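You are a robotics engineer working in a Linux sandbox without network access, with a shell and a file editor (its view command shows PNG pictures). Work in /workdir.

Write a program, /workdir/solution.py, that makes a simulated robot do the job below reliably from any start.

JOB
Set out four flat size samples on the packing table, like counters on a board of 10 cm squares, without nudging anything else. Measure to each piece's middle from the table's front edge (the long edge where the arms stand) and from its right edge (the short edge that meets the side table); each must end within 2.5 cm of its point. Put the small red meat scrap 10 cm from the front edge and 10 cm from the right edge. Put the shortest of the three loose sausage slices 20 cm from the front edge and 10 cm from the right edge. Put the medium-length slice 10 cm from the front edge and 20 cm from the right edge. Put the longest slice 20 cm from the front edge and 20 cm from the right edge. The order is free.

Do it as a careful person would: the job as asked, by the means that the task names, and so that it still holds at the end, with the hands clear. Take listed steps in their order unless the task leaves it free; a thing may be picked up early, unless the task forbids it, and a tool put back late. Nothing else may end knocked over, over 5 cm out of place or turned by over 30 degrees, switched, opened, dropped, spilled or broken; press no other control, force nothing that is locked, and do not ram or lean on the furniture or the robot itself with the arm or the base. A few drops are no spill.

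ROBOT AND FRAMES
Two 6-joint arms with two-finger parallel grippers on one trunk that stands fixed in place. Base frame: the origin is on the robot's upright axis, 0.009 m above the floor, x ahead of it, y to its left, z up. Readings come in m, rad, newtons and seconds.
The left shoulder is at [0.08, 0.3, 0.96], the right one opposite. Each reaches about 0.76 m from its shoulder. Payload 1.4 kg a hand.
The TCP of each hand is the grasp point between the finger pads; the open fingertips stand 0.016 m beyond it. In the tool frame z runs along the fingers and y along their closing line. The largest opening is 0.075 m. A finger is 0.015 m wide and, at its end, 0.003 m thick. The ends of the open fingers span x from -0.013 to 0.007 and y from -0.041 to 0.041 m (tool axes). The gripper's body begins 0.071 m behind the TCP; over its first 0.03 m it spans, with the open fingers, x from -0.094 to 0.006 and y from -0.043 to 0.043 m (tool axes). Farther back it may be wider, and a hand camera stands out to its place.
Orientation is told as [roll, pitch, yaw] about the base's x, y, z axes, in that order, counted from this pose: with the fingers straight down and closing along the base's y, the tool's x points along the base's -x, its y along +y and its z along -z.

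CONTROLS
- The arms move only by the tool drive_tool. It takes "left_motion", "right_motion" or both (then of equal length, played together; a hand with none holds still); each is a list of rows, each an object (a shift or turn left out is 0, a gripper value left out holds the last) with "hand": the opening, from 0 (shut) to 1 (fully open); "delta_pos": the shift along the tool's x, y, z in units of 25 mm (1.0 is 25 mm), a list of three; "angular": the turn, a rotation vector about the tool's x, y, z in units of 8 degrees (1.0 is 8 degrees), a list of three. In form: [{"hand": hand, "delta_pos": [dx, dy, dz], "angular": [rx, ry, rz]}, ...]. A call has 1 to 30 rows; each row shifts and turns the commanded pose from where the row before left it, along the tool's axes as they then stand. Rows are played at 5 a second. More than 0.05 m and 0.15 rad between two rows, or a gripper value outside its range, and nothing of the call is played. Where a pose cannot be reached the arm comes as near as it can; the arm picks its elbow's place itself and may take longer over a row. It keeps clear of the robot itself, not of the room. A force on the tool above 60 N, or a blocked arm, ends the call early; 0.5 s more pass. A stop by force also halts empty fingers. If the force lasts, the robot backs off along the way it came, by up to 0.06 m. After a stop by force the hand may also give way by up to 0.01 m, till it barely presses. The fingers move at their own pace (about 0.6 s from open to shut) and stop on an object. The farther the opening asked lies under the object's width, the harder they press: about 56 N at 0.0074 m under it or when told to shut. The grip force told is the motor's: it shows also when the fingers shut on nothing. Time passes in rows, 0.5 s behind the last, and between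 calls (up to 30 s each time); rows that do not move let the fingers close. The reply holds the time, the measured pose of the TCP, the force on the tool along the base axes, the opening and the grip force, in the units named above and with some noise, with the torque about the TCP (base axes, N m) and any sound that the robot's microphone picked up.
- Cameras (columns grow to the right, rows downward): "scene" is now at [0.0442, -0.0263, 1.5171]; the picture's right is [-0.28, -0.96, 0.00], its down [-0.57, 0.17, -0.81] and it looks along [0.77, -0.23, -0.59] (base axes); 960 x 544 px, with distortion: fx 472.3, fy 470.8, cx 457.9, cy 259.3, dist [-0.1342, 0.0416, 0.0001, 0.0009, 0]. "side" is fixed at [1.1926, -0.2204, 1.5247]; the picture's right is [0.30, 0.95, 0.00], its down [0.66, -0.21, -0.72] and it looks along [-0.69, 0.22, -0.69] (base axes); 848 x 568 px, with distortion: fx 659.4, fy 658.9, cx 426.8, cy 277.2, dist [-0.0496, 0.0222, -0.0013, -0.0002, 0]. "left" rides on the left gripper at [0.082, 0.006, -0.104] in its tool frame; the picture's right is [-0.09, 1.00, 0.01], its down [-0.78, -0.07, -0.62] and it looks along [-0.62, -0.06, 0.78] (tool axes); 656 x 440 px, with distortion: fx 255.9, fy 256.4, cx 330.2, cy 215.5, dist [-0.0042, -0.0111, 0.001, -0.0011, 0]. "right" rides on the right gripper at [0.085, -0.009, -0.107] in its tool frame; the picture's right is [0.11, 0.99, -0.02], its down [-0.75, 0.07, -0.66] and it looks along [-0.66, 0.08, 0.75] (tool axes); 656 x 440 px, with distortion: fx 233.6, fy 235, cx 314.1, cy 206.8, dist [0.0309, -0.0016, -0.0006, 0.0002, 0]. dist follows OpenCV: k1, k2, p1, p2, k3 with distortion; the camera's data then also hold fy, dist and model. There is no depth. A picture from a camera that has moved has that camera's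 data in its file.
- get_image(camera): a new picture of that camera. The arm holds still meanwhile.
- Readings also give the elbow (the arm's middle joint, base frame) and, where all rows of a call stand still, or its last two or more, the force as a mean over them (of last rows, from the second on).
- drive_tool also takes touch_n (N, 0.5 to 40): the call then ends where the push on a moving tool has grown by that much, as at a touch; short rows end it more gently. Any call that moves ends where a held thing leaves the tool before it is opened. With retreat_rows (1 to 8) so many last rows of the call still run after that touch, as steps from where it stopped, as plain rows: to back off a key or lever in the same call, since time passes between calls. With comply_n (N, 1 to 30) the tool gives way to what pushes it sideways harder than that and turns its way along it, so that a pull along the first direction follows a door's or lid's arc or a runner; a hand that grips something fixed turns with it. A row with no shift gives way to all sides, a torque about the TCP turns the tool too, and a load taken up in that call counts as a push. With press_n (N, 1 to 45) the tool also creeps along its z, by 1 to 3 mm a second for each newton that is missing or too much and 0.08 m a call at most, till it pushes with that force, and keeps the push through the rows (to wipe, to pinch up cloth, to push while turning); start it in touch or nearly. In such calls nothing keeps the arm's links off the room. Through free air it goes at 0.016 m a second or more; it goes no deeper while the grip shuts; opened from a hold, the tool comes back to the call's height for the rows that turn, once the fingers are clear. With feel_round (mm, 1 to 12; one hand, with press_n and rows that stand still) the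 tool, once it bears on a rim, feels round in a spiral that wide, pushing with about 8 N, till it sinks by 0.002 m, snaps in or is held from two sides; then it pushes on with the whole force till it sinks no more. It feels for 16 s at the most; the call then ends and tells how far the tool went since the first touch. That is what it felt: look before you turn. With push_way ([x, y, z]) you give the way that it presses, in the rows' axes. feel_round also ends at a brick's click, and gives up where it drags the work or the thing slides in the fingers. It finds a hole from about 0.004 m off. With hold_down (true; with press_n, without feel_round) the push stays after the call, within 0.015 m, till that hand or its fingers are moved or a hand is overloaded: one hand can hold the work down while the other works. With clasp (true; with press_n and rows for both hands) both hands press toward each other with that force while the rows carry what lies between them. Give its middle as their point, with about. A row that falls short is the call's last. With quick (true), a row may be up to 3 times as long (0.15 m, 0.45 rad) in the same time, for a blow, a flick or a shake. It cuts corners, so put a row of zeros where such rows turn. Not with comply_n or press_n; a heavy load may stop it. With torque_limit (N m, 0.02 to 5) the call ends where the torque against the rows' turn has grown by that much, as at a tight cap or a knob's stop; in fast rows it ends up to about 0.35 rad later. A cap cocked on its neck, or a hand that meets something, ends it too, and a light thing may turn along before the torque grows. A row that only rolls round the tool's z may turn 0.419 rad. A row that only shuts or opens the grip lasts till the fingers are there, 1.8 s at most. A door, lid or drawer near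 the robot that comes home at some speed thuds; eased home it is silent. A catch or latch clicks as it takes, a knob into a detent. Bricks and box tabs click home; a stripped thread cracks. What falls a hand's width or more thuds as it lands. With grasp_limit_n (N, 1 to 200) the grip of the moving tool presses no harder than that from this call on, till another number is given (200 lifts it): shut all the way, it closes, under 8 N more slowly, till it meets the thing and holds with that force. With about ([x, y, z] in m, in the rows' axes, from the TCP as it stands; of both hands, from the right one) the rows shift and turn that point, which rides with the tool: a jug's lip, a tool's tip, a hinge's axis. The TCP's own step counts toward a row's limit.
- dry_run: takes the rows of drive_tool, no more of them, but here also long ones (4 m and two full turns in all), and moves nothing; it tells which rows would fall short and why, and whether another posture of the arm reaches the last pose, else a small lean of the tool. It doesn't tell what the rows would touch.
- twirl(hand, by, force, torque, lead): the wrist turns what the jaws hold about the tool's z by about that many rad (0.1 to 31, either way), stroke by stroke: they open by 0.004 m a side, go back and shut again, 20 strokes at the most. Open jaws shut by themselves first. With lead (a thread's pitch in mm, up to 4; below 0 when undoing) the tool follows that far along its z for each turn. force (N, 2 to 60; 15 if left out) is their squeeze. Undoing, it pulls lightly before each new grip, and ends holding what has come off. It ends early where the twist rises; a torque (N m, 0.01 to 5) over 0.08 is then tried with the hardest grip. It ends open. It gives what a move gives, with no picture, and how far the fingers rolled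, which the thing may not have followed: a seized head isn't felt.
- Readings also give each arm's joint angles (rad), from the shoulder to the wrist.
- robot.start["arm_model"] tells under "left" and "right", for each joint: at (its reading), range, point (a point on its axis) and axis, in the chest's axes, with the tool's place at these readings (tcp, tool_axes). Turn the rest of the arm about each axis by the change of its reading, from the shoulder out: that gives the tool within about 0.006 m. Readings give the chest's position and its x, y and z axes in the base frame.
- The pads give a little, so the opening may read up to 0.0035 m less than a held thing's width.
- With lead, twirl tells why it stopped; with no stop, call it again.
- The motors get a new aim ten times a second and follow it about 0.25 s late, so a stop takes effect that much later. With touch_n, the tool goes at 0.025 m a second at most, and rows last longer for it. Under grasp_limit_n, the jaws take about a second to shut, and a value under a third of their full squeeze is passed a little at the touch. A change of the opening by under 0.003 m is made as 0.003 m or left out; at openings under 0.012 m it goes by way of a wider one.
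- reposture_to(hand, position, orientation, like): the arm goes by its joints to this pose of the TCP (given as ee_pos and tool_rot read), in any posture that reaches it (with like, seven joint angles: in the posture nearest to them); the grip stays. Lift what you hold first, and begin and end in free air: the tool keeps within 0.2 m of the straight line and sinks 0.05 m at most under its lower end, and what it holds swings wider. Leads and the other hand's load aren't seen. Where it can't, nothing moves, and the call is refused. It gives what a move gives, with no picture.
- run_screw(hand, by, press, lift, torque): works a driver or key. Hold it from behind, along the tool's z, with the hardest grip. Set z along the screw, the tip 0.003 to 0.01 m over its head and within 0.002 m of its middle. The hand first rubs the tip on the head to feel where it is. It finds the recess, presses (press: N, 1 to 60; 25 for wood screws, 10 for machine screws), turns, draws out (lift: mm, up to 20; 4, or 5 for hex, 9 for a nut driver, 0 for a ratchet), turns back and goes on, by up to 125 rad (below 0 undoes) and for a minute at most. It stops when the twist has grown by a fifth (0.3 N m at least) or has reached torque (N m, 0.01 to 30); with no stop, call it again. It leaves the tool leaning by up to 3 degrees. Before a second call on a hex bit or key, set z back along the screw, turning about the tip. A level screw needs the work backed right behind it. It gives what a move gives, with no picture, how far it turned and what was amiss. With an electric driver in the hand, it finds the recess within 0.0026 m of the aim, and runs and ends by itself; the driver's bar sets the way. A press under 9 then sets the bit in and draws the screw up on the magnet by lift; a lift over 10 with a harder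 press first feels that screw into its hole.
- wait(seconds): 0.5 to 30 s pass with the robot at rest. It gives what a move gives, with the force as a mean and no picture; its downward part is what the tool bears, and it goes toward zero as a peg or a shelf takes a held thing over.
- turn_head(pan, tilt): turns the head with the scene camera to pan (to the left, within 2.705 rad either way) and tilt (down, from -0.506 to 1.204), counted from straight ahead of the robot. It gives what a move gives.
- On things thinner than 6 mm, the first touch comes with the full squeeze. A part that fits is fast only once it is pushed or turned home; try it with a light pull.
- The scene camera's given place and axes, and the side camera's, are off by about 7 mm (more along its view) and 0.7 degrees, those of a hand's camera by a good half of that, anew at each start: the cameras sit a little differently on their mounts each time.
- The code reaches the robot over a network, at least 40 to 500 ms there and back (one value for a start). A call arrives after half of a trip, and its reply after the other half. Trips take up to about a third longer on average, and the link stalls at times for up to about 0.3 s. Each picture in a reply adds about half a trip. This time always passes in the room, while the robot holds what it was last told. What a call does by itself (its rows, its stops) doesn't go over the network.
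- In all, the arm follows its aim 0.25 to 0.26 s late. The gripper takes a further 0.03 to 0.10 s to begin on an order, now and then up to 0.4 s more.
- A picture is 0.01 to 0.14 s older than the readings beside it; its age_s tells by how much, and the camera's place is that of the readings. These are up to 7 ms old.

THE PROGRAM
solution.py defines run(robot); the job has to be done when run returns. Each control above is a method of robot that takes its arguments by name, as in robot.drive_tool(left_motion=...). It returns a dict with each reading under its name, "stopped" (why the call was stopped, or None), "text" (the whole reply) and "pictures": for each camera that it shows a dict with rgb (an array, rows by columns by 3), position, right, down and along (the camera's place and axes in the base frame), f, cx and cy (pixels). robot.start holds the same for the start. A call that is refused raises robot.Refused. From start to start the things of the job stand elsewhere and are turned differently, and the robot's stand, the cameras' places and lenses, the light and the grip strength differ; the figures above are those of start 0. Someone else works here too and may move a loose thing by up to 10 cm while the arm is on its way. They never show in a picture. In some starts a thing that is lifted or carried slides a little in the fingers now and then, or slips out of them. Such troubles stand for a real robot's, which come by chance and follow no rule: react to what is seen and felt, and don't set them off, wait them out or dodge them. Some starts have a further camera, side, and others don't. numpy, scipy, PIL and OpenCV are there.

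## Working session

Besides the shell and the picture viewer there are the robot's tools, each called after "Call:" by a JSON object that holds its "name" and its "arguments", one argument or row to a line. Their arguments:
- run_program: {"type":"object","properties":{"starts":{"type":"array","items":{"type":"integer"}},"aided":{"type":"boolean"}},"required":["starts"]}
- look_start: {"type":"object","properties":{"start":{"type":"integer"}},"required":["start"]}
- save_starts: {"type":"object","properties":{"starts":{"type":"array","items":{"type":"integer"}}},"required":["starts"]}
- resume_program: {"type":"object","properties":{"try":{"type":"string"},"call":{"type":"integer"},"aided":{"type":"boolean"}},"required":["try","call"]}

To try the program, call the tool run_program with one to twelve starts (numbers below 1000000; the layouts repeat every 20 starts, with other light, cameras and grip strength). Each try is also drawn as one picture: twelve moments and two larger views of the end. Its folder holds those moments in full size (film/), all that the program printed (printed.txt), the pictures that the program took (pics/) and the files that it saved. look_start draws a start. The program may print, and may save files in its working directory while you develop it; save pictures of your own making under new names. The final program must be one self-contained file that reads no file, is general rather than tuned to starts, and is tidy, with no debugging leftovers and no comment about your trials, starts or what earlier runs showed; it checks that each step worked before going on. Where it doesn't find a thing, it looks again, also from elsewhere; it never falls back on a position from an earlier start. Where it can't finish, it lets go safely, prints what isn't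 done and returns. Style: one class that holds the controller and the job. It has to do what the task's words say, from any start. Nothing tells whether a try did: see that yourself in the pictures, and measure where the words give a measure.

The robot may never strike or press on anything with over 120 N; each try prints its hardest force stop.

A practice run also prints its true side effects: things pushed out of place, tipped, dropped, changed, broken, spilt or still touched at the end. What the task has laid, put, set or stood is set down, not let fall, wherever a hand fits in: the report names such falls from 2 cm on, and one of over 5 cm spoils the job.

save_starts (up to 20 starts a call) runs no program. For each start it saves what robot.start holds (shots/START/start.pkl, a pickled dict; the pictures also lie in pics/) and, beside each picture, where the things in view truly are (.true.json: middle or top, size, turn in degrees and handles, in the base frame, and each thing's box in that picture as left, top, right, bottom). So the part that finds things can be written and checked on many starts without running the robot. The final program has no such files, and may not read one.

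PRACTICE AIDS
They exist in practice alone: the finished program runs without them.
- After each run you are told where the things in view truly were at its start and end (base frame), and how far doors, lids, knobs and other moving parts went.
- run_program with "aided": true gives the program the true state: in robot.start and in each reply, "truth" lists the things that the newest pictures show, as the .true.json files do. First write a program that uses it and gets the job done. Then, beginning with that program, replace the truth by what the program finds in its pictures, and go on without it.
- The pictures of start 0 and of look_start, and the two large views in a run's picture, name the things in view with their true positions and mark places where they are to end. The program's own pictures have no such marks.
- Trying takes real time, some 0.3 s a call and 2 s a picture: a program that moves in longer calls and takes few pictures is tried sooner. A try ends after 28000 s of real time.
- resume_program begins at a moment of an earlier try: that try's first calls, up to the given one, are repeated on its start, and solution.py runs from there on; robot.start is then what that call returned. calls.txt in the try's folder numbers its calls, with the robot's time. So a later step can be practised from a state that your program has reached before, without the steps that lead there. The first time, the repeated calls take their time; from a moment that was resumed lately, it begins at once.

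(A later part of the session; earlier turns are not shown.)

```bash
        Each one also refines the camera's place on the hand (by the fingertips) and the hand's
        true attitude (by the room's lines).
        """
        arm = self.arms[hand]
        self.reading = self.robot.wait(seconds=0.5)
        view = as_view(self.robot.get_image(camera=hand)["pictures"][hand])
        tcp, tool = self.read_pose(hand)
        reframe(view, tcp, tool)
        opening = self.reading[f"{hand}_width"]
        offset = find_camera_offset(view, opening) if opening > 0.04 and not arm.holding else None
        if offset is not None:
            arm.camera_offsets.append(offset)
        if arm.camera_offsets:
            view.place = view.place + np.median(arm.camera_offsets, 0)
        for part in hand_parts(opening):
            cv2.fillConvexPoly(view.hidden, cv2.convexHull(project(view, part).astype(np.int32)), 1)

        normals, lengths = line_planes(view)
        arm.lines = arm.lines[-4:] + [(normals, lengths, np.tile(tool.T @ self.axes, (len(lengths), 1, 1)))]
        faded = [(n, w * 0.5 ** age, room) for age, (n, w, room) in enumerate(reversed(arm.lines))]
        twist = square_up(*map(np.concatenate, zip(*faded)), (9, 9, 9))
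        if twist is not None:
            arm.twist = twist
        tip, tool = self.tip_pose(hand)
        reframe(view, TIP - tool.T @ tip, tool.T)
        return view

    def sight(self, hand, target, touching=False):
        """Finds the pieces in a hand picture and works out from them where the hand truly is."""
        arm = self.arms[hand]
        view = self.hand_view(hand)
        patches = red_patches(view)
        seen = False
        for piece in self.pieces.values():
            way = piece.at - view.place
            across = np.arctan2(way[1], way[0]) + np.pi / 2
            alike = [p for p in patches if (p.whole or piece is target)
                     and np.linalg.norm(p.at - piece.at) < 0.045
                     and abs(extent(p, across) - extent(piece, across)) < 0.005 + 0.25 * extent(piece, across)]
            if not alike or (touching and piece is not target):
                continue
            way = min(alike, key=lambda p: np.linalg.norm(p.at - piece.at)).at + 0.4 * PIECE_HEIGHT * UP - view.place
            middle = piece.at + min(0.002 + 0.025 * piece.length, PIECE_HEIGHT / 2) * UP
            error = 0.001 if piece is target else 0.001 + 0.02 * np.linalg.norm(way)
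            sideways = (np.eye(3) - np.outer(way, way) / (way @ way)) / error
            arm.sightings.append((sideways, sideways @ (middle - view.place + arm.shift)))
            seen |= piece is target
        if not seen:
            raise Setback("it is no longer where it was")
        trust = np.diag([1 / 0.02, 1 / 0.02, 1 / (0.0001 if touching else 0.008)])
        rows, sums = map(np.concatenate, zip(*arm.sightings, (trust, trust @ arm.shift)))
        shift = np.linalg.lstsq(rows, sums, rcond=None)[0]
        if np.abs(rows @ shift - sums).max() > 4:
            raise Setback("something has been moved")
        arm.shift = shift

    def held_pose(self, hand, piece):
        """The held piece's middle and heading, relative to the fingertips and the hand's yaw."""
        view = self.hand_view(hand)
        self.check_hold(hand, piece)
        tip, yaw = self.tip_pose(hand)[0], self.hand_yaw(hand)
        near = [p for p in red_patches(view, tip[2]) if np.linalg.norm((p.at - tip)[:2]) < 0.012 + piece.length / 2]
        if not near:
            raise Setback("it is not seen between the fingers")
        held = min(near, key=lambda p: np.linalg.norm((p.at - tip)[:2]))
        return (held.at - tip) * [1, 1, 0] @ turn(yaw * UP), held.heading - yaw

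    # ------------------------------------------------------------ moving

    def read_pose(self, hand):
        """TCP and tool axes as the motors read them, in the base frame."""
        tool = Rotation.from_euler("xyz", self.reading[f"{hand}_tool_rot"]).as_matrix() @ FINGERS_DOWN
        return np.array(self.reading[f"{hand}_ee_pos"]), tool

    def tip_pose(self, hand):
        """Where the fingertips truly are and the true tool axes, in the table frame."""
        arm = self.arms[hand]
        tcp, tool = self.read_pose(hand)
        tool = self.axes.T @ tool @ arm.twist
        return self.axes.T @ (tcp - self.corner) + tool @ TIP + arm.shift, tool

    def hand_yaw(self, hand):
        closing = self.tip_pose(hand)[1][:, 1]
        return np.arctan2(-closing[0], closing[1])

    def as_read(self, hand, tip, tool):
        """What the motors have to read for a true pose of the fingertips."""
        arm = self.arms[hand]
        return self.corner + (tip - tool @ TIP - arm.shift) @ self.axes.T, self.axes @ tool @ arm.twist.T

    def within_reach(self, hand, tip, tool):
        """The place, drawn in toward the shoulder as far as the arm needs."""
        inward = ((self.chest + self.arms[hand].model["point"][0] - self.corner) @ self.axes - tip) * [1, 1, 0]
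        tips = tip + np.arange(0, 0.2, 0.005)[:, None] * inward / np.linalg.norm(inward)
        fine = self.reachable(hand, tips, np.tile(tool, (len(tips), 1, 1)), spare=0.06)
        return tips[fine.argmax()]

    def drive(self, hand, poses, opening=None, **options):
        """Sends the commanded pose through the given poses, one row each."""
        arm = self.arms[hand]
        for first in range(0, len(poses), 30):
            rows, (tcp, tool) = [], arm.aim
            for next_tcp, next_tool in poses[first:first + 30]:
                rows.append({"delta_pos": (tool.T @ (next_tcp - tcp) / 0.025).tolist(),
                             "angular": (np.degrees(turn_vector(tool.T @ next_tool)) / 8).tolist()})
                if opening is not None:
                    rows[-1]["hand"] = float(opening / OPENING)
                tcp, tool = next_tcp, next_tool
            self.reading = self.robot.drive_tool(**{f"{hand}_motion": rows}, **options)
            arm.aim = tcp, tool
            if self.reading["stopped"] or "out of reach" in self.reading["text"]:
                arm.aim = self.read_pose(hand)
                raise Setback(self.reading["stopped"] or "the arm fell short")

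    def line(self, hand, tcp, tool, opening=None, step=0.025):
        """Moves the commanded pose straight to a pose as read."""
        start, start_tool = self.arms[hand].aim
        spin = turn_vector(start_tool.T @ tool)
        count = int(max(np.linalg.norm(tcp - start) / step, np.linalg.norm(spin) / 0.1)) + 1
        shares = np.linspace(0, 1, count + 1)[1:]
        self.drive(hand, [(start + s * (tcp - start), start_tool @ turn(s * spin)) for s in shares], opening)

    def glide(self, hand, tip, tool, opening=None, step=0.025):
        self.line(hand, *self.as_read(hand, tip, tool), opening, step)

    def nudge(self, hand, way, step=0.012):
        tcp, tool = self.arms[hand].aim
        self.line(hand, tcp + self.axes @ way, tool, step=step)

    def settle(self, hand, tip):
        """Works off the joints' friction until the fingertips stand at the place."""
        for _ in range(5):
            miss = tip - self.tip_pose(hand)[0]
            if np.linalg.norm(miss[:2]) < 0.002 and abs(miss[2]) < 0.006:
                return
            self.nudge(hand, miss)

    def rise(self, hand, height):
        """Lifts the fingertips straight up to at least about this height."""
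        for _ in range(4):
            lacking = height - self.tip_pose(hand)[0][2]
            if lacking < 0.003:
                return
            pressed = max(self.read_pose(hand)[0][2] - self.arms[hand].aim[0][2], 0)
            self.nudge(hand, (lacking + pressed) * UP, step=0.008)

    def touch_down(self, hand, tip):
        """Lowers the fingertips in short steps until they stop following, and rests them there."""
        arm = self.arms[hand]
        stalled = 0
        for _ in range(20):
            before = self.tip_pose(hand)[0]
            if before[2] < -0.025:
                break
            step = max(before[2] - 0.006, 0.003) if not stalled else 0.003
            steer = 0.7 * (tip - before) * [1, 1, 0] * (before[2] > 0.002 and not stalled)
            self.nudge(hand, steer - step * UP, step=0.006)
            height = self.tip_pose(hand)[0][2]
            pressed = self.read_pose(hand)[0][2] - arm.aim[0][2]
            stalled = stalled + 1 if before[2] - height < 0.001 and pressed > 0.002 else 0
            if stalled >= 2 and pressed > (0.009 if height < 0.005 else 0.016):
                if height > 0.012:
                    raise Setback("the fingers met something above the table")
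                arm.shift = arm.shift - height * UP
                self.felt_heights.append(self.corner[2] - arm.shift[2])
                self.nudge(hand, (pressed - 0.001) * UP)
                return
        raise Setback("the table was not felt")

    def swing(self, hand, tcp, tool, opening=None):
        """Moves through free air to a pose as read, all joints turning evenly."""
        arm = self.arms[hand]
        ends = np.array([arm.aim[0], tcp]) - self.chest
        (start, end), reached = inverse_kinematics(arm.model, ends, np.array([arm.aim[1], tool]), 0.02)
        if not reached[1]:
            raise Setback("it is out of reach")
        for count in range(2, 120):
            tcps, tools, _ = forward_kinematics(arm.model, np.linspace(start, end, count + 1)[1:])
            poses = [arm.aim, *zip(tcps + self.chest, tools)]
            if all(np.linalg.norm(b[0] - a[0]) < 0.04 and np.linalg.norm(turn_vector(a[1].T @ b[1])) < 0.13
                   for a, b in zip(poses[1:], poses[2:])):
                break
        self.line_through(hand, poses[1:], opening)

    def line_through(self, hand, poses, opening):
        self.drive(hand, poses, opening)

    def folded(self, hand, bearing):
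        """The pose with the arm drawn in and the hand high, facing the given way."""
        base = (self.chest + self.arms[hand].model["point"][0]) * [1, 1, 0]
        return base + 0.26 * level_way(bearing) + (self.height + 0.17) * UP, attitude(bearing, np.radians(15))

    def bearing(self, hand, tcp):
        way = tcp - self.chest - self.arms[hand].model["point"][0]
        return np.arctan2(way[1], way[0])

    def reach_out(self, hand, tip, tool, opening):
        """From the parked pose: turns toward the place first, then stretches out to it."""
        tcp, tool = self.as_read(hand, self.within_reach(hand, tip, tool), tool)
        self.swing(hand, *self.folded(hand, self.bearing(hand, tcp)), opening)
        self.swing(hand, tcp, tool)

    def park(self, hand):
        """Lifts the hand, draws the arm in and turns it aside, out of the head's view."""
        tcp, tool = self.arms[hand].aim
        if tcp[2] < self.height + 0.07:
            self.line(hand, np.r_[tcp[:2], self.height + 0.1], tool)
        self.swing(hand, *self.folded(hand, self.bearing(hand, tcp)))
        self.swing(hand, *self.folded(hand, HANDS[hand] * np.radians(55)))


def run(robot):
    SampleLayout(robot).run()
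E
cat > dev_tail.py <<'E'


import functools, traceback
np.set_printoptions(precision=1, suppress=True, linewidth=200)
_log = open('debug.txt', 'w')
def _p(*a): print(*a, file=_log, flush=True)
_n = [0]
def _wrap(name, after):
    f = getattr(SampleLayout, name)
    @functools.wraps(f)
    def g(self, *a, **k):
        try:
            r = f(self, *a, **k)
        except Exception as e:
            _p('  !!', name, repr(e)); raise
        _p('%5.1f #%d' % (self.reading['t'], _n[0]), name, *after(self, r, *a, **k))
        return r
    setattr(SampleLayout, name, g)
def _tip(s, h): 
    t, R = s.tip_pose(h)
    return 'tip', t * 1000, 'lag', (s.read_pose(h)[0] - s.arms[h].aim[0]) * 1000, 'w %.1f f %.1f' % (s.reading[h + '_width'] * 1000, s.reading[h + '_finger_force']), 'tilt %.0f roll %.1f' % (np.degrees(np.arccos(-R[2, 2])), np.degrees(R[2, 1]))
_wrap('survey', lambda s, r: ['corner', s.corner * 1000] + ['\n     %s %s %.0fx%.0f h%.0f oval %.2f red %.2f' % (n, p.at[:2] * 1000, p.length * 1000, p.width * 1000, np.degrees(p.heading), p.oval, p.redness) for n, p in s.pieces.items()])
_wrap('plan_grip', lambda s, r, *a: [None] if r is None else [r.hand, 'cost %.1f yaw %.0f tilt %.0f open %.0f' % (r.cost, np.degrees(r.yaw), np.degrees(r.tilt), r.opening * 1000), 'tip', r.tip * 1000, 'to', a[1][:2] * 1000])
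_wrap('plan_release', lambda s, r, *a: [r.tip * 1000, 'yaw %.0f' % np.degrees(r.yaw)])
_wrap('carrying_height', lambda s, r, *a: [round(r * 1000)])
_wrap('sight', lambda s, r, h, *a, **k: ['shift', s.arms[h].shift * 1000, 'twist', np.degrees(turn_vector(s.arms[h].twist)), 'n', len(s.arms[h].sightings), 'cam', len(s.arms[h].camera_offsets), s.arms[h].camera_offsets[-1] * 1000 if s.arms[h].camera_offsets else '', *_tip(s, h)[:2]])
_wrap('held_pose', lambda s, r, h, *a: [r[0] * 1000, '%.0f' % np.degrees(r[1])])
_wrap('touch_down', lambda s, r, h, *a: ['shift', s.arms[h].shift * 1000, *_tip(s, h)])
for _m in ('settle', 'rise', 'glide', 'let_go', 'check_hold'):
    _wrap(_m, lambda s, r, h, *a, **k: _tip(s, h))
class _R:
    def __init__(s, r): s._r = r; s.start = r.start; s.Refused = r.Refused
    def __getattr__(s, n):
        f = getattr(s._r, n)
        def g(*a, **k):
            _n[0] += 1
            r = f(*a, **k)
            if n == 'drive_tool':
                h = 'left' if 'left_motion' in k else 'right'
                print(_n[0], len(k[h + '_motion']), r['t'], r[h + '_ee_pos'], r[h + '_tool_rot'], r[h + '_ft_force'], r[h + '_width'], r[h + '_finger_force'], [l for l in r['text'].split('\n') if not l.startswith(('left_', 'right_', 't:', 'chest', 'head', 'right joints', 'left joints'))], file=_calls, flush=True)
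            return r
        return g
_calls = open('drive.txt', 'w')
def run(robot):
    SampleLayout(_R(robot)).run()
E
cat main.py dev_tail.py > solution.py; python3 -c "import ast;ast.parse(open('solution.py').read())"
```

```text
(no output)
```

Call:
{"name": "run_program", "arguments": {
  "starts": [0]
}}

```text
start 0: the program crashed; ended at 211 s after 174 calls; force stops 0; side effects: slice on the floor; corner slice on the floor; picture: runs/007_start0/film.png
truly, at the start (base frame, m): sausage scrap middle [0.599, -0.213, 0.844], turned 113.0 degrees; packing table top [0.822, 0.59, 0.841], turned -90.0 degrees; loose sausage slice middle [0.675, -0.329, 0.844]; loose sausage slice middle [0.677, -0.219, 0.845]; loose sausage slice middle [0.656, -0.109, 0.846]; slice of the part-filled pouch middle [0.497, -0.069, 0.853]; slice of the part-filled pouch middle [0.504, -0.061, 0.846]; slice of the part-filled pouch middle [0.523, -0.054, 0.853]; part-filled pouch middle [0.516, -0.026, 0.853]; slice of the part-filled pouch middle [0.525, -0.035, 0.846]; slice of the part-filled pouch middle [0.542, -0.032, 0.853]; slice of the part-filled pouch middle [0.548, -0.012, 0.846]; slice of the part-filled pouch middle [0.56, -0.009, 0.853]; top pouch of the fan middle [0.596, 0.494, 0.844]; lower pouch of the fan middle [0.599, 0.491, 0.842]; lower pouch of the fan middle [0.612, 0.476, 0.843]
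truly, at the end (base frame, m): sausage scrap middle [0.599, -0.213, 0.844], turned 113.0 degrees; packing table top [0.822, 0.59, 0.841], turned -90.0 degrees; loose sausage slice middle [0.38, -0.434, -0.005]; loose sausage slice middle [0.226, -0.567, -0.004]; loose sausage slice middle [0.656, -0.109, 0.846]; slice of the part-filled pouch middle [0.56, -0.009, 0.853]; slice of the part-filled pouch middle [0.542, -0.032, 0.853]; slice of the part-filled pouch middle [0.548, -0.012, 0.846]; slice of the part-filled pouch middle [0.523, -0.054, 0.853]; slice of the part-filled pouch middle [0.525, -0.035, 0.846]; part-filled pouch middle [0.516, -0.026, 0.853]; slice of the part-filled pouch middle [0.504, -0.061, 0.846]; slice of the part-filled pouch middle [0.497, -0.069, 0.853]; kitchen scale tare button middle [0.84, -0.036, 0.86], slid to -0.0 (shut 0.0, open 0.002); kitchen scale middle [0.869, 0.062, 0.85], turned -49.0 degrees; top pouch of the fan middle [0.596, 0.494, 0.844]
truly, parts that move: kitchen scale tare button slides from 0 (shut) to 2 (open) mm: -0 at the start, -0 to -0 on the way, -0 at the end
meat scrap: it is no longer where it was
meat scrap: it is no longer where it was
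meat scrap: it is no longer where it was
medium slice: it is not in the fingers
shortest slice: it is not in the fingers
longest slice: the arm fell short
longest slice: the fingers met something above the table
Traceback (most recent call last):
  File "solution.py", line 983, in run
    SampleLayout(_R(robot)).run()
    ~~~~~~~~~~~~~~~~~~~~~~~~~~~^^
  File "solution.py", line 433, in run
    self.withdraw(grip.hand)
    ~~~~~~~~~~~~~^^^^^^^^^^^
  File "solution.py", line 543, in withdraw
    self.rise(hand, 0.03)
    ~~~~~~~~~^^^^^^^^^^^^
  File "solution.py", line 951, in g
    r = f(self, *a, **k)
  File "solution.py", line 870, in rise
    self.nudge(hand, (lacking + pressed) * UP, step=0.008)
    ~~~~~~~~~~^^^^^^^^^^^^^^^^^^^^^^^^^^^^^^^^^^^^^^^^^^^^
  File "solution.py", line 853, in nudge
    self.line(hand, tcp + self.axes @ way, tool, step=step)
    ~~~~~~~~~^^^^^^^^^^^^^^^^^^^^^^^^^^^^^^^^^^^^^^^^^^^^^^
  File "solution.py", line 846, in line
    self.drive(hand, [(start + s * (tcp - start), start_tool @ turn(s * spin)) for s in shares], opening)
    ~~~~~~~~~~^^^^^^^^^^^^^^^^^^^^^^^^^^^^^^^^^^^^^^^^^^^^^^^^^^^^^^^^^^^^^^^^^^^^^^^^^^^^^^^^^^^^^^^^^^^
  File "solution.py", line 838, in drive
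    raise Setback(self.reading["stopped"] or "the arm fell short")
<run_path>.Setback: the arm fell short
```

```bash
cd /workdir && wc -l main.py dev_tail.py && cat main.py
```

```text
  938 main.py
   45 dev_tail.py
  983 total
"""Sets out a meat scrap and three sausage slices on a 10 cm grid at the table's front right corner.

The head camera maps the table's corner, the pieces and whatever else lies there. A hand's camera
guides the fingertips round a piece; they feel for the table, pinch gently, carry the piece low
and set it down. After every move the head camera measures all four pieces again.

The table frame has its origin at that corner on the table's top: x runs away from the front
edge, y away from the right edge, z up. Lengths are in metres.
"""
from types import SimpleNamespace

import cv2
import numpy as np
from scipy import ndimage
from scipy.optimize import least_squares
from scipy.spatial.transform import Rotation

SCRAP = "meat scrap"
SLICES = ("shortest slice", "medium slice", "longest slice")
GOALS = {SCRAP: (0.1, 0.1), SLICES[1]: (0.1, 0.2), SLICES[0]: (0.2, 0.1), SLICES[2]: (0.2, 0.2)}
AIMED_MISS = 0.011          # a piece farther than this from its point is moved again
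ALLOWED_MISS = 0.02         # the job's 2.5 cm, less the error of measuring
MOST_MOVES = 24
GRIP_FORCE = 4.5            # N; soft food dents from 7 N on

BENCH_HEIGHT = 0.85         # a usual bench; serves for the first look, until the top is felt
RIM_HEIGHT, RIM_WIDTH = 0.025, 0.006
PIECE_HEIGHT = 0.009
MAP_STEP = 0.001
MAP_SPAN = np.arange(0, 0.56, MAP_STEP)
PLAN_STEP = 0.002
PLAN_SPAN = np.arange(-0.2, 0.6, PLAN_STEP)

HANDS = {"left": 1, "right": -1}
OPENING = 0.075
TIP = np.array([0.007, 0.0, 0.016])     # the fingertips' camera-side edge, in the tool frame
UP = np.array([0.0, 0.0, 1.0])
FINGERS_DOWN = np.diag([-1.0, 1.0, -1.0])


class Setback(Exception):
    """A step did not work; the hand withdraws and the table is looked at again."""


# ---------------------------------------------------------------- geometry

def turn(vector):
    return Rotation.from_rotvec(vector).as_matrix()


def turn_vector(matrix):
    return Rotation.from_matrix(matrix).as_rotvec()


def attitude(yaw, tilt):
    """Tool axes with a level closing line and the fingers tilted from straight down toward yaw."""
    return Rotation.from_euler("yz", np.stack([-tilt, yaw], -1)).as_matrix() @ FINGERS_DOWN


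def level_way(angle):
    return np.stack([np.cos(angle), np.sin(angle), np.zeros_like(angle)], -1)


def extent(piece, angle):
    """How far an oval piece spans in the direction of angle."""
    off = angle - piece.heading
    return np.hypot(piece.length * np.cos(off), piece.width * np.sin(off))


def border(piece, at, heading):
    """Points round an oval piece laid at the given places and headings."""
    around = np.linspace(0, 2 * np.pi, 16, endpoint=False)[:, None]
    heading = np.asarray(heading)[..., None]
    return (np.asarray(at)[..., None, :] + piece.length / 2 * np.cos(around) * level_way(heading)
            + piece.width / 2 * np.sin(around) * level_way(heading + np.pi / 2))


def hand_parts(opening):
    """Points on the two fingers and on the gripper's body, in the tool frame."""
    sections = [(0.016, -0.005, 0.003), (0.006, -0.014, 0.005), (-0.005, -0.025, 0.008),
                (-0.02, -0.04, 0.014), (-0.04, -0.06, 0.022), (-0.056, -0.098, 0.027)]
    parts = [[(x, side * (opening / 2 + y), z) for z, back, thick in sections
              for x in np.linspace(back, TIP[0], 4) for y in (0, thick)] for side in (-1, 1)]
    parts.append([(x, y, z) for x in (-0.098, -0.045, TIP[0]) for y in (-0.048, 0, 0.048)
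                  for z in (-0.056, -0.1)] + [(-0.02, y, -0.15) for y in (-0.03, 0.03)])
    return [np.array(part) for part in parts]


def forward_kinematics(model, angles):
    """TCP, tool axes and Jacobian in the chest's frame, for rows of joint angles."""
    spin, shift = np.tile(np.eye(3), (len(angles), 1, 1)), np.zeros((len(angles), 3))
    points, axes = [], []
    for zero, point, axis, angle in zip(model["at"], model["point"], model["axis"], angles.T):
        points.append(spin @ point + shift)
        axes.append(spin @ axis)
        spin = spin @ turn(np.outer(angle - zero, axis))
        shift = points[-1] - spin @ point
    tcp = spin @ model["tcp"] + shift
    points, axes = np.stack(points, 2), np.stack(axes, 2)
    jacobian = np.concatenate([np.cross(axes, tcp[:, :, None] - points, axis=1), axes], 1)
    return tcp, spin @ np.array(model["tool_axes"]).T, jacobian


def inverse_kinematics(model, tcps, tools, spare):
    """Joint angles that stay spare off the stops and off a straight elbow, and which poses they reach."""
    low, high = np.array(model["range"], float).T
    room = np.minimum(spare, (high - low) / 2)
    low, high = low + room, high - room
    low[3] = 0.3 + 3 * spare
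    angles = np.tile([0, 0.6, 0, 1.3, 0.9, np.pi / 2, 0], (len(tcps), 1))
    for _ in range(20):
        tcp, tool, jacobian = forward_kinematics(model, angles)
        miss = np.c_[tcps - tcp, turn_vector(tools @ tool.transpose(0, 2, 1))]
        reached = np.abs(miss).max(1) < 5e-4
        if reached.all():
            break
        flipped = jacobian.transpose(0, 2, 1)
        step = np.linalg.solve(flipped @ jacobian + 1e-5 * np.eye(7), flipped @ miss[..., None])[..., 0]
        angles = (angles + step / np.maximum(1, 2 * np.abs(step).max(1, keepdims=True))).clip(low, high)
    return angles, reached


def clearance(obstacles, points):
    """Distance from points to the nearest obstacle, each given as its height and distance map."""
    cell = np.rint((points[..., :2] - PLAN_SPAN[0]) / PLAN_STEP).astype(int).clip(0, len(PLAN_SPAN) - 1)
    nearest = np.full(points.shape[:-1], np.inf)
    for height, distances in obstacles:
        beside, above = distances[cell[..., 0], cell[..., 1]], points[..., 2] - height
        apart = np.where((beside > 0) & (above > 0), np.hypot(beside, above), np.maximum(beside, above))
        nearest = np.minimum(nearest, apart)
    return nearest


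def shortfall(value, wanted):
    """A cost that is 0 from wanted upward, 1 at zero, and grows fast below that."""
    return np.maximum(0, 1 - value / wanted) ** 2


# ---------------------------------------------------------------- pictures

def as_view(picture):
    """A picture with its lens and its camera's pose (axes as columns)."""
    lens = np.array([[picture["f"], 0, picture["cx"]],
                     [0, picture.get("fy", picture["f"]), picture["cy"]], [0, 0, 1.0]])
    return SimpleNamespace(
        rgb=np.ascontiguousarray(picture["rgb"]), lens=lens,
        dist=np.array(picture.get("dist", np.zeros(5)), float),
        place=np.array(picture["position"], float),
        axes=np.array([picture["right"], picture["down"], picture["along"]], float).T,
        hidden=np.zeros(picture["rgb"].shape[:2], np.uint8))


def reframe(view, origin, axes):
    """Restates the camera's pose in the frame with this origin and these axes."""
    view.place, view.axes = axes.T @ (view.place - origin), axes.T @ view.axes


def rays(view, pixels):
    """Unit directions through the given pixels."""
    pixels = np.asarray(pixels, float).reshape(-1, 1, 2)
    flat = cv2.undistortPointsIter(pixels, view.lens, view.dist, None, None, (3, 30, 1e-7))
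    way = np.c_[flat.reshape(-1, 2), np.ones(len(flat))] @ view.axes.T
    return way / np.linalg.norm(way, axis=1, keepdims=True)


def project(view, points):
    """Pixels of points; those far outside the field of view land off the picture."""
    local = (points - view.place) @ view.axes
    depth = np.maximum(local[..., 2], 1e-3)
    x, y = local[..., 0] / depth, local[..., 1] / depth
    k1, k2, p1, p2, k3 = view.dist
    r = np.minimum(x * x + y * y, 3.0)
    gain = 1 + r * (k1 + r * (k2 + r * k3))
    bent = np.stack([x * gain + 2 * p1 * x * y + p2 * (r + 2 * x * x),
                     y * gain + p1 * (r + 2 * y * y) + 2 * p2 * x * y], -1)
    return (bent * np.diag(view.lens)[:2] + view.lens[:2, 2]).clip(-9999, 9999)


def grid(origin, axes, rows, columns):
    return origin + rows[:, None, None] * axes[:, 0] + columns[None, :, None] * axes[:, 1]


def sample(view, image, points):
    """The image's values at a grid of points, NaN where they are out of the picture."""
    pixels = project(view, points).astype(np.float32)
    return cv2.remap(image.astype(np.float32), pixels, None, cv2.INTER_LINEAR, borderValue=np.nan)


def line_planes(view):
    """For each straight line in the picture: the normal of its plane of sight, and its length."""
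    grey = cv2.GaussianBlur(cv2.cvtColor(view.rgb, cv2.COLOR_RGB2GRAY), (0, 0), 0.8)
    found = cv2.createLineSegmentDetector().detect(cv2.createCLAHE(3, (4, 4)).apply(grey))[0]
    ends = np.zeros((0, 2, 2)) if found is None else found.reshape(-1, 2, 2)
    length = np.linalg.norm(ends[:, 0] - ends[:, 1], axis=1)
    column, row = ends.mean(1).astype(int).clip(0, np.array(grey.shape[::-1]) - 1).T
    keep = (length > 25) & (cv2.dilate(view.hidden, np.ones((15, 15)))[row, column] == 0)
    if not keep.any():
        return np.zeros((0, 3)), np.zeros(0)
    normal = np.cross(rays(view, ends[keep, 0]), rays(view, ends[keep, 1]))
    return normal / np.linalg.norm(normal, axis=1, keepdims=True), length[keep]


def square_up(normals, weights, room_axes, spans):
    """The turn (within spans, in degrees) that lays most lines along the room's axes, or None.

    room_axes holds these axes for each line, as columns in the frame of its normal.
    """
    if len(weights) < 12:
        return None
    pairs = np.einsum("nik,nj->ijkn", room_axes, normals).reshape(9, -1)

    def misses(turns):
        return np.abs(turns.reshape(-1, 9) @ pairs).reshape(-1, 3, len(weights)).min(1)

    ranges = [np.radians(np.arange(-span, span + 0.1)) for span in spans]
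    tries = np.stack(np.meshgrid(*ranges), -1).reshape(-1, 3)
    start = tries[(np.exp(-0.5 * (misses(turn(tries)) / 0.015) ** 2) @ weights).argmax()]
    best = least_squares(lambda v: np.sqrt(weights * np.log1p((misses(turn(v))[0] / 0.006) ** 2)), start + 1e-4)
    return turn(best.x) if (misses(turn(best.x)) < 0.012).sum() >= 12 else None


def level(view):
    """Sets the camera's roll and pitch right by the room's lines."""
    normals, lengths = line_planes(view)
    fix = square_up(normals, lengths, np.tile(np.eye(3), (len(lengths), 1, 1)), (2, 2, 20))
    if fix is not None and fix[2, 2] > np.cos(np.radians(3)):
        view.axes = turn(np.cross(fix[2], UP)) @ view.axes


def trace_step(strip, offsets, along):
    """Slope and offset of the sharpest rise across a strip's rows, traced along its columns."""
    rise = np.nan_to_num(np.gradient(cv2.blur(strip, (9, 1)), axis=0))
    at, strength = offsets[rise.argmax(0)], rise.max(0)
    good = strength >= 0.3 * np.percentile(strength, 75)
    return least_squares(lambda line: np.polyval(line, along[good]) - at[good],
                         [0, np.median(at[good])], loss="cauchy", f_scale=0.001).x


def find_corner(view, height):
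    """Origin and axes of the table frame, or None if an edge isn't seen.

    The front edge is the farthest long step from dark to bright ahead of the robot; the right
    edge is the left bank of the dark gap between the tables. Steel stands out best in blue.
    """
    light = np.log(view.rgb[..., 2].astype(np.float32) + 10)
    origin = (height + RIM_HEIGHT) * UP
    ahead, across = np.arange(0.18, 0.62, 0.002), np.arange(-0.8, 0.8, 0.008)
    yaws = np.radians(np.arange(-20, 20.1, 0.4))
    strips = np.array([sample(view, light, grid(origin, turn(yaw * UP), ahead, across)) for yaw in yaws])
    steps = np.nan_to_num(strips[:, 4:] - strips[:, :-4]).clip(-0.4, 0.4).mean(2)
    if steps.max() < 0.06:
        return None
    farthest = np.nonzero(steps.max(0) > 0.6 * steps.max())[0][-1]
    steps[:, :max(farthest - 6, 0)] = 0
    best_yaw, best_row = np.unravel_index(steps.argmax(), steps.shape)
    axes = turn(yaws[best_yaw] * UP)
    origin = origin + ahead[best_row + 2] * axes[:, 0]

    deep, across = np.arange(0.02, 0.6, 0.004), np.arange(-0.8, 0.6, 0.002)
    gaps = []
    for skew in np.arange(-0.03, 0.031, 0.005):
        strip = sample(view, light, grid(origin, axes @ [[1, 0], [skew, 1], [0, 0]], deep, across))
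        for width in range(7, 15):
            bed = cv2.filter2D(strip, -1, np.ones((1, width)) / width, anchor=(0, 0))[:, 2:-width - 1]
            banks = np.minimum(strip[:, :-width - 3], strip[:, width + 3:])
            depth = np.nan_to_num(banks - bed).clip(-0.3, 0.6).mean(0)
            gaps.append((depth.max(), skew, across[depth.argmax() + width + 2]))
    depth, skew, side = max(gaps)
    if depth < 0.15:
        return None
    origin = origin + side * axes[:, 1]

    near, along = np.arange(-0.012, 0.0121, 0.0005), np.arange(0.02, 0.5, 0.002)
    front = trace_step(sample(view, light, grid(origin, axes, near, along)), near, along)
    sideways = axes @ [[0, 1], [1, skew], [0, 0]]
    right = trace_step(sample(view, light, grid(origin, sideways, near, along)), near, along)
    corner = origin + axes @ [front[1] + RIM_WIDTH / 2, right[1] + RIM_WIDTH / 2, -RIM_HEIGHT]
    return corner, axes @ turn((right[0] + skew - front[0]) / 2 * UP)


def split_touching(mask):
    """The mask cut apart at its notches, which ovals have only where they touch."""
    contour = max(cv2.findContours(mask.astype(np.uint8), cv2.RETR_EXTERNAL, cv2.CHAIN_APPROX_NONE)[0], key=len)
    hull = np.sort(cv2.convexHull(contour, returnPoints=False), axis=0)
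    try:
        notches = cv2.convexityDefects(contour, hull)
    except cv2.error:
        notches = None
    if notches is None or len(notches) < 2:
        return [mask]
    shallow, deep = notches[np.argsort(notches[:, 0, 3])[-2:], 0]
    if deep[3] / 256 * MAP_STEP < 0.003:
        return [mask]
    start, end = contour[deep[2], 0], contour[shallow[2], 0]
    if shallow[3] / 256 * MAP_STEP < 0.0015:
        points = contour[:, 0]
        way_round = np.abs(np.arange(len(points)) - deep[2])
        way_round = np.minimum(way_round, len(points) - way_round)
        end = points[(way_round / (np.linalg.norm(points - start, axis=1) + 1)).argmax()]
    cut = cv2.line(mask.astype(np.uint8), tuple(map(int, start)), tuple(map(int, end)), 0, 1)
    labels, count = ndimage.label(cut)
    parts = [labels == label for label in range(1, count + 1) if (labels == label).sum() >= 25]
    return [bit for part in parts for bit in split_touching(part)] if len(parts) > 1 else [mask]


def red_patches(view, height=0.0):
    """The red patches that lie on a level plane of the table frame, each described as an oval."""
    points = grid((height + 0.4 * PIECE_HEIGHT) * UP, np.eye(3), MAP_SPAN, MAP_SPAN)
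    rgb = cv2.GaussianBlur(view.rgb.astype(np.float32), (0, 0), 0.6) + 8
    red = sample(view, np.log(rgb[..., 0] / rgb[..., 1]), points)
    unseen = ~(sample(view, view.hidden, points) < 0.5)
    if unseen.all():
        return []
    red = np.nan_to_num(red - np.median(red[~unseen]))
    unseen = ndimage.binary_dilation(unseen, iterations=2)
    labels, _ = ndimage.label(red > 0.2)
< truncated lines 321-649 >
...           if min(np.min(room), clearance(obstacles, outline).min()) > 0.011:
                break
        return height

    def waiting_spots(self, piece):
        """Free places for a piece that cannot go to its point in one move."""
        x, y = np.meshgrid(np.arange(0.06, 0.25, 0.02), np.arange(0.05, 0.3, 0.02))
        spots = np.c_[x.ravel(), y.ravel(), np.zeros(x.size)]
        cost = 6 * shortfall(clearance(self.obstacles(piece), spots), piece.length / 2 + 0.02)
        for name, other in self.pieces.items():
            if other is not piece:
                apart = np.linalg.norm(spots[:, :2] - GOALS[name], axis=1)
                cost += 3 * shortfall(apart, (piece.length + other.length) / 2)
        cost[np.linalg.norm(spots - piece.at, axis=1) < 0.04] = np.inf
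        return list(spots[np.argsort(cost)[:3]])

    # ------------------------------------------------------------ seeing with the head

    def head_view(self, pan, tilt):
        if self.head is None or np.abs(np.subtract(self.head, (pan, tilt))).max() > 0.05:
            self.head = (float(pan), float(min(tilt, 1.15)))
            self.reading = self.robot.turn_head(pan=self.head[0], tilt=self.head[1])
            self.reading = self.robot.wait(seconds=0.5)
        view = as_view(self.robot.get_image(camera="scene")["pictures"]["scene"])
        level(view)
        return view

    def look_at_corner(self, aside):
        """A head picture of the work area, in the table frame, which it sets anew; or None."""
        if self.clutter is None:
            for pan, tilt in ((0, 0.9), (-0.45, 0.85), (0.45, 0.85)):
                frame = find_corner(self.head_view(pan + aside[0], tilt + aside[1]), self.height)
                if frame is not None:
                    self.corner, self.axes = frame
                    break
            else:
                return None
        x, y, z = self.corner + self.axes @ [0.18, 0.15, 0] - [0.03, 0, 1.5]
        view = self.head_view(np.arctan2(y, x) + aside[0], np.arctan2(-z, np.hypot(x, y)) + aside[1])
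        frame = find_corner(view, self.height)
        if frame is None:
            return None
        self.corner, self.axes = frame
        reframe(view, *frame)
        return view

    def survey(self):
        """Maps the table with the arms parked; looks again from elsewhere for what is missing."""
        self.pieces = {}
        for aside in ((0, 0), (0.3, 0.15), (-0.3, -0.15)):
            view = self.look_at_corner(aside)
            if view is not None:
                found = self.name_pieces(red_patches(view))
                if len(found) >= len(self.pieces):
                    self.pieces, self.clutter = found, find_clutter(view, found.values())
            if len(self.pieces) == len(GOALS):
                return

    def name_pieces(self, patches):
        """Tells the loose pieces from other red things and names them by their lengths."""
        slices = [p for p in patches if p.whole and 0.035 < p.length < 0.14 and 0.014 < p.width < 0.055
                  and p.oval > 0.88]
        slices = sorted(slices, key=lambda p: -p.redness)[:3]
        slices = [p for p in slices if p.redness > 0.65 * slices[0].redness]
        if not self.sizes and len(slices) == 3:
            self.sizes = dict(zip(SLICES, sorted(p.length for p in slices)))
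        found = {}
        for name, size in self.sizes.items():
            alike = [p for p in slices if abs(p.length - size) < 0.1 * size]
            if alike:
                found[name] = min(alike, key=lambda p: abs(p.length - size))
        scraps = [p for p in patches if p.whole and p.length < 0.03 and p.width > 0.004]
        if scraps:
            found[SCRAP] = max(scraps, key=lambda p: p.redness)
        return found

    # ------------------------------------------------------------ seeing with a hand

    def hand_view(self, hand):
        """A picture from the hand, in the table frame.

        Each one also refines the camera's place on the hand (by the fingertips) and the hand's
        true attitude (by the room's lines).
        """
        arm = self.arms[hand]
        self.reading = self.robot.wait(seconds=0.5)
        view = as_view(self.robot.get_image(camera=hand)["pictures"][hand])
        tcp, tool = self.read_pose(hand)
        reframe(view, tcp, tool)
        opening = self.reading[f"{hand}_width"]
        offset = find_camera_offset(view, opening) if opening > 0.04 and not arm.holding else None
        if offset is not None:
            arm.camera_offsets.append(offset)
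        if arm.camera_offsets:
            view.place = view.place + np.median(arm.camera_offsets, 0)
        for part in hand_parts(opening):
            cv2.fillConvexPoly(view.hidden, cv2.convexHull(project(view, part).astype(np.int32)), 1)

        normals, lengths = line_planes(view)
        arm.lines = arm.lines[-4:] + [(normals, lengths, np.tile(tool.T @ self.axes, (len(lengths), 1, 1)))]
        faded = [(n, w * 0.5 ** age, room) for age, (n, w, room) in enumerate(reversed(arm.lines))]
        twist = square_up(*map(np.concatenate, zip(*faded)), (9, 9, 9))
        if twist is not None:
            arm.twist = twist
        tip, tool = self.tip_pose(hand)
        reframe(view, TIP - tool.T @ tip, tool.T)
        return view

    def sight(self, hand, target, touching=False):
        """Finds the pieces in a hand picture and works out from them where the hand truly is."""
        arm = self.arms[hand]
        view = self.hand_view(hand)
        patches = red_patches(view)
        seen = False
        for piece in self.pieces.values():
            way = piece.at - view.place
            across = np.arctan2(way[1], way[0]) + np.pi / 2
            alike = [p for p in patches if (p.whole or piece is target)
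                     and np.linalg.norm(p.at - piece.at) < 0.045
                     and abs(extent(p, across) - extent(piece, across)) < 0.005 + 0.25 * extent(piece, across)]
            if not alike or (touching and piece is not target):
                continue
            way = min(alike, key=lambda p: np.linalg.norm(p.at - piece.at)).at + 0.4 * PIECE_HEIGHT * UP - view.place
            middle = piece.at + min(0.002 + 0.025 * piece.length, PIECE_HEIGHT / 2) * UP
            error = 0.001 if piece is target else 0.001 + 0.02 * np.linalg.norm(way)
            sideways = (np.eye(3) - np.outer(way, way) / (way @ way)) / error
            arm.sightings.append((sideways, sideways @ (middle - view.place + arm.shift)))
            seen |= piece is target
        if not seen:
            raise Setback("it is no longer where it was")
        trust = np.diag([1 / 0.02, 1 / 0.02, 1 / (0.0001 if touching else 0.008)])
        rows, sums = map(np.concatenate, zip(*arm.sightings, (trust, trust @ arm.shift)))
        shift = np.linalg.lstsq(rows, sums, rcond=None)[0]
        if np.abs(rows @ shift - sums).max() > 4:
            raise Setback("something has been moved")
        arm.shift = shift

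    def held_pose(self, hand, piece):
        """The held piece's middle and heading, relative to the fingertips and the hand's yaw."""
        view = self.hand_view(hand)
        self.check_hold(hand, piece)
        tip, yaw = self.tip_pose(hand)[0], self.hand_yaw(hand)
        near = [p for p in red_patches(view, tip[2]) if np.linalg.norm((p.at - tip)[:2]) < 0.012 + piece.length / 2]
        if not near:
            raise Setback("it is not seen between the fingers")
        held = min(near, key=lambda p: np.linalg.norm((p.at - tip)[:2]))
        return (held.at - tip) * [1, 1, 0] @ turn(yaw * UP), held.heading - yaw

    # ------------------------------------------------------------ moving

    def read_pose(self, hand):
        """TCP and tool axes as the motors read them, in the base frame."""
        tool = Rotation.from_euler("xyz", self.reading[f"{hand}_tool_rot"]).as_matrix() @ FINGERS_DOWN
        return np.array(self.reading[f"{hand}_ee_pos"]), tool

    def tip_pose(self, hand):
        """Where the fingertips truly are and the true tool axes, in the table frame."""
        arm = self.arms[hand]
        tcp, tool = self.read_pose(hand)
        tool = self.axes.T @ tool @ arm.twist
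        return self.axes.T @ (tcp - self.corner) + tool @ TIP + arm.shift, tool

    def hand_yaw(self, hand):
        closing = self.tip_pose(hand)[1][:, 1]
        return np.arctan2(-closing[0], closing[1])

    def as_read(self, hand, tip, tool):
        """What the motors have to read for a true pose of the fingertips."""
        arm = self.arms[hand]
        return self.corner + (tip - tool @ TIP - arm.shift) @ self.axes.T, self.axes @ tool @ arm.twist.T

    def within_reach(self, hand, tip, tool):
        """The place, drawn in toward the shoulder as far as the arm needs."""
        inward = ((self.chest + self.arms[hand].model["point"][0] - self.corner) @ self.axes - tip) * [1, 1, 0]
        tips = tip + np.arange(0, 0.2, 0.005)[:, None] * inward / np.linalg.norm(inward)
        fine = self.reachable(hand, tips, np.tile(tool, (len(tips), 1, 1)), spare=0.06)
        return tips[fine.argmax()]

    def drive(self, hand, poses, opening=None, **options):
        """Sends the commanded pose through the given poses, one row each."""
        arm = self.arms[hand]
        for first in range(0, len(poses), 30):
            rows, (tcp, tool) = [], arm.aim
            for next_tcp, next_tool in poses[first:first + 30]:
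                rows.append({"delta_pos": (tool.T @ (next_tcp - tcp) / 0.025).tolist(),
                             "angular": (np.degrees(turn_vector(tool.T @ next_tool)) / 8).tolist()})
                if opening is not None:
                    rows[-1]["hand"] = float(opening / OPENING)
                tcp, tool = next_tcp, next_tool
            self.reading = self.robot.drive_tool(**{f"{hand}_motion": rows}, **options)
            arm.aim = tcp, tool
            if self.reading["stopped"] or "out of reach" in self.reading["text"]:
                arm.aim = self.read_pose(hand)
                raise Setback(self.reading["stopped"] or "the arm fell short")

    def line(self, hand, tcp, tool, opening=None, step=0.025):
        """Moves the commanded pose straight to a pose as read."""
        start, start_tool = self.arms[hand].aim
        spin = turn_vector(start_tool.T @ tool)
        count = int(max(np.linalg.norm(tcp - start) / step, np.linalg.norm(spin) / 0.1)) + 1
        shares = np.linspace(0, 1, count + 1)[1:]
        self.drive(hand, [(start + s * (tcp - start), start_tool @ turn(s * spin)) for s in shares], opening)

    def glide(self, hand, tip, tool, opening=None, step=0.025):
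        self.line(hand, *self.as_read(hand, tip, tool), opening, step)

    def nudge(self, hand, way, step=0.012):
        tcp, tool = self.arms[hand].aim
        self.line(hand, tcp + self.axes @ way, tool, step=step)

    def settle(self, hand, tip):
        """Works off the joints' friction until the fingertips stand at the place."""
        for _ in range(5):
            miss = tip - self.tip_pose(hand)[0]
            if np.linalg.norm(miss[:2]) < 0.002 and abs(miss[2]) < 0.006:
                return
            self.nudge(hand, miss)

    def rise(self, hand, height):
        """Lifts the fingertips straight up to at least about this height."""
        for _ in range(4):
            lacking = height - self.tip_pose(hand)[0][2]
            if lacking < 0.003:
                return
            pressed = max(self.read_pose(hand)[0][2] - self.arms[hand].aim[0][2], 0)
            self.nudge(hand, (lacking + pressed) * UP, step=0.008)

    def touch_down(self, hand, tip):
        """Lowers the fingertips in short steps until they stop following, and rests them there."""
        arm = self.arms[hand]
        stalled = 0
        for _ in range(20):
            before = self.tip_pose(hand)[0]
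            if before[2] < -0.025:
                break
            step = max(before[2] - 0.006, 0.003) if not stalled else 0.003
            steer = 0.7 * (tip - before) * [1, 1, 0] * (before[2] > 0.002 and not stalled)
            self.nudge(hand, steer - step * UP, step=0.006)
            height = self.tip_pose(hand)[0][2]
            pressed = self.read_pose(hand)[0][2] - arm.aim[0][2]
            stalled = stalled + 1 if before[2] - height < 0.001 and pressed > 0.002 else 0
            if stalled >= 2 and pressed > (0.009 if height < 0.005 else 0.016):
                if height > 0.012:
                    raise Setback("the fingers met something above the table")
                arm.shift = arm.shift - height * UP
                self.felt_heights.append(self.corner[2] - arm.shift[2])
                self.nudge(hand, (pressed - 0.001) * UP)
                return
        raise Setback("the table was not felt")

    def swing(self, hand, tcp, tool, opening=None):
        """Moves through free air to a pose as read, all joints turning evenly."""
        arm = self.arms[hand]
        ends = np.array([arm.aim[0], tcp]) - self.chest
        (start, end), reached = inverse_kinematics(arm.model, ends, np.array([arm.aim[1], tool]), 0.02)
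        if not reached[1]:
            raise Setback("it is out of reach")
        for count in range(2, 120):
            tcps, tools, _ = forward_kinematics(arm.model, np.linspace(start, end, count + 1)[1:])
            poses = [arm.aim, *zip(tcps + self.chest, tools)]
            if all(np.linalg.norm(b[0] - a[0]) < 0.04 and np.linalg.norm(turn_vector(a[1].T @ b[1])) < 0.13
                   for a, b in zip(poses[1:], poses[2:])):
                break
        self.line_through(hand, poses[1:], opening)

    def line_through(self, hand, poses, opening):
        self.drive(hand, poses, opening)

    def folded(self, hand, bearing):
        """The pose with the arm drawn in and the hand high, facing the given way."""
        base = (self.chest + self.arms[hand].model["point"][0]) * [1, 1, 0]
        return base + 0.26 * level_way(bearing) + (self.height + 0.17) * UP, attitude(bearing, np.radians(15))

    def bearing(self, hand, tcp):
        way = tcp - self.chest - self.arms[hand].model["point"][0]
        return np.arctan2(way[1], way[0])

    def reach_out(self, hand, tip, tool, opening):
        """From the parked pose: turns toward the place first, then stretches out to it."""
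        tcp, tool = self.as_read(hand, self.within_reach(hand, tip, tool), tool)
        self.swing(hand, *self.folded(hand, self.bearing(hand, tcp)), opening)
        self.swing(hand, tcp, tool)

    def park(self, hand):
        """Lifts the hand, draws the arm in and turns it aside, out of the head's view."""
        tcp, tool = self.arms[hand].aim
        if tcp[2] < self.height + 0.07:
            self.line(hand, np.r_[tcp[:2], self.height + 0.1], tool)
        self.swing(hand, *self.folded(hand, self.bearing(hand, tcp)))
        self.swing(hand, *self.folded(hand, HANDS[hand] * np.radians(55)))


def run(robot):
    SampleLayout(robot).run()
```

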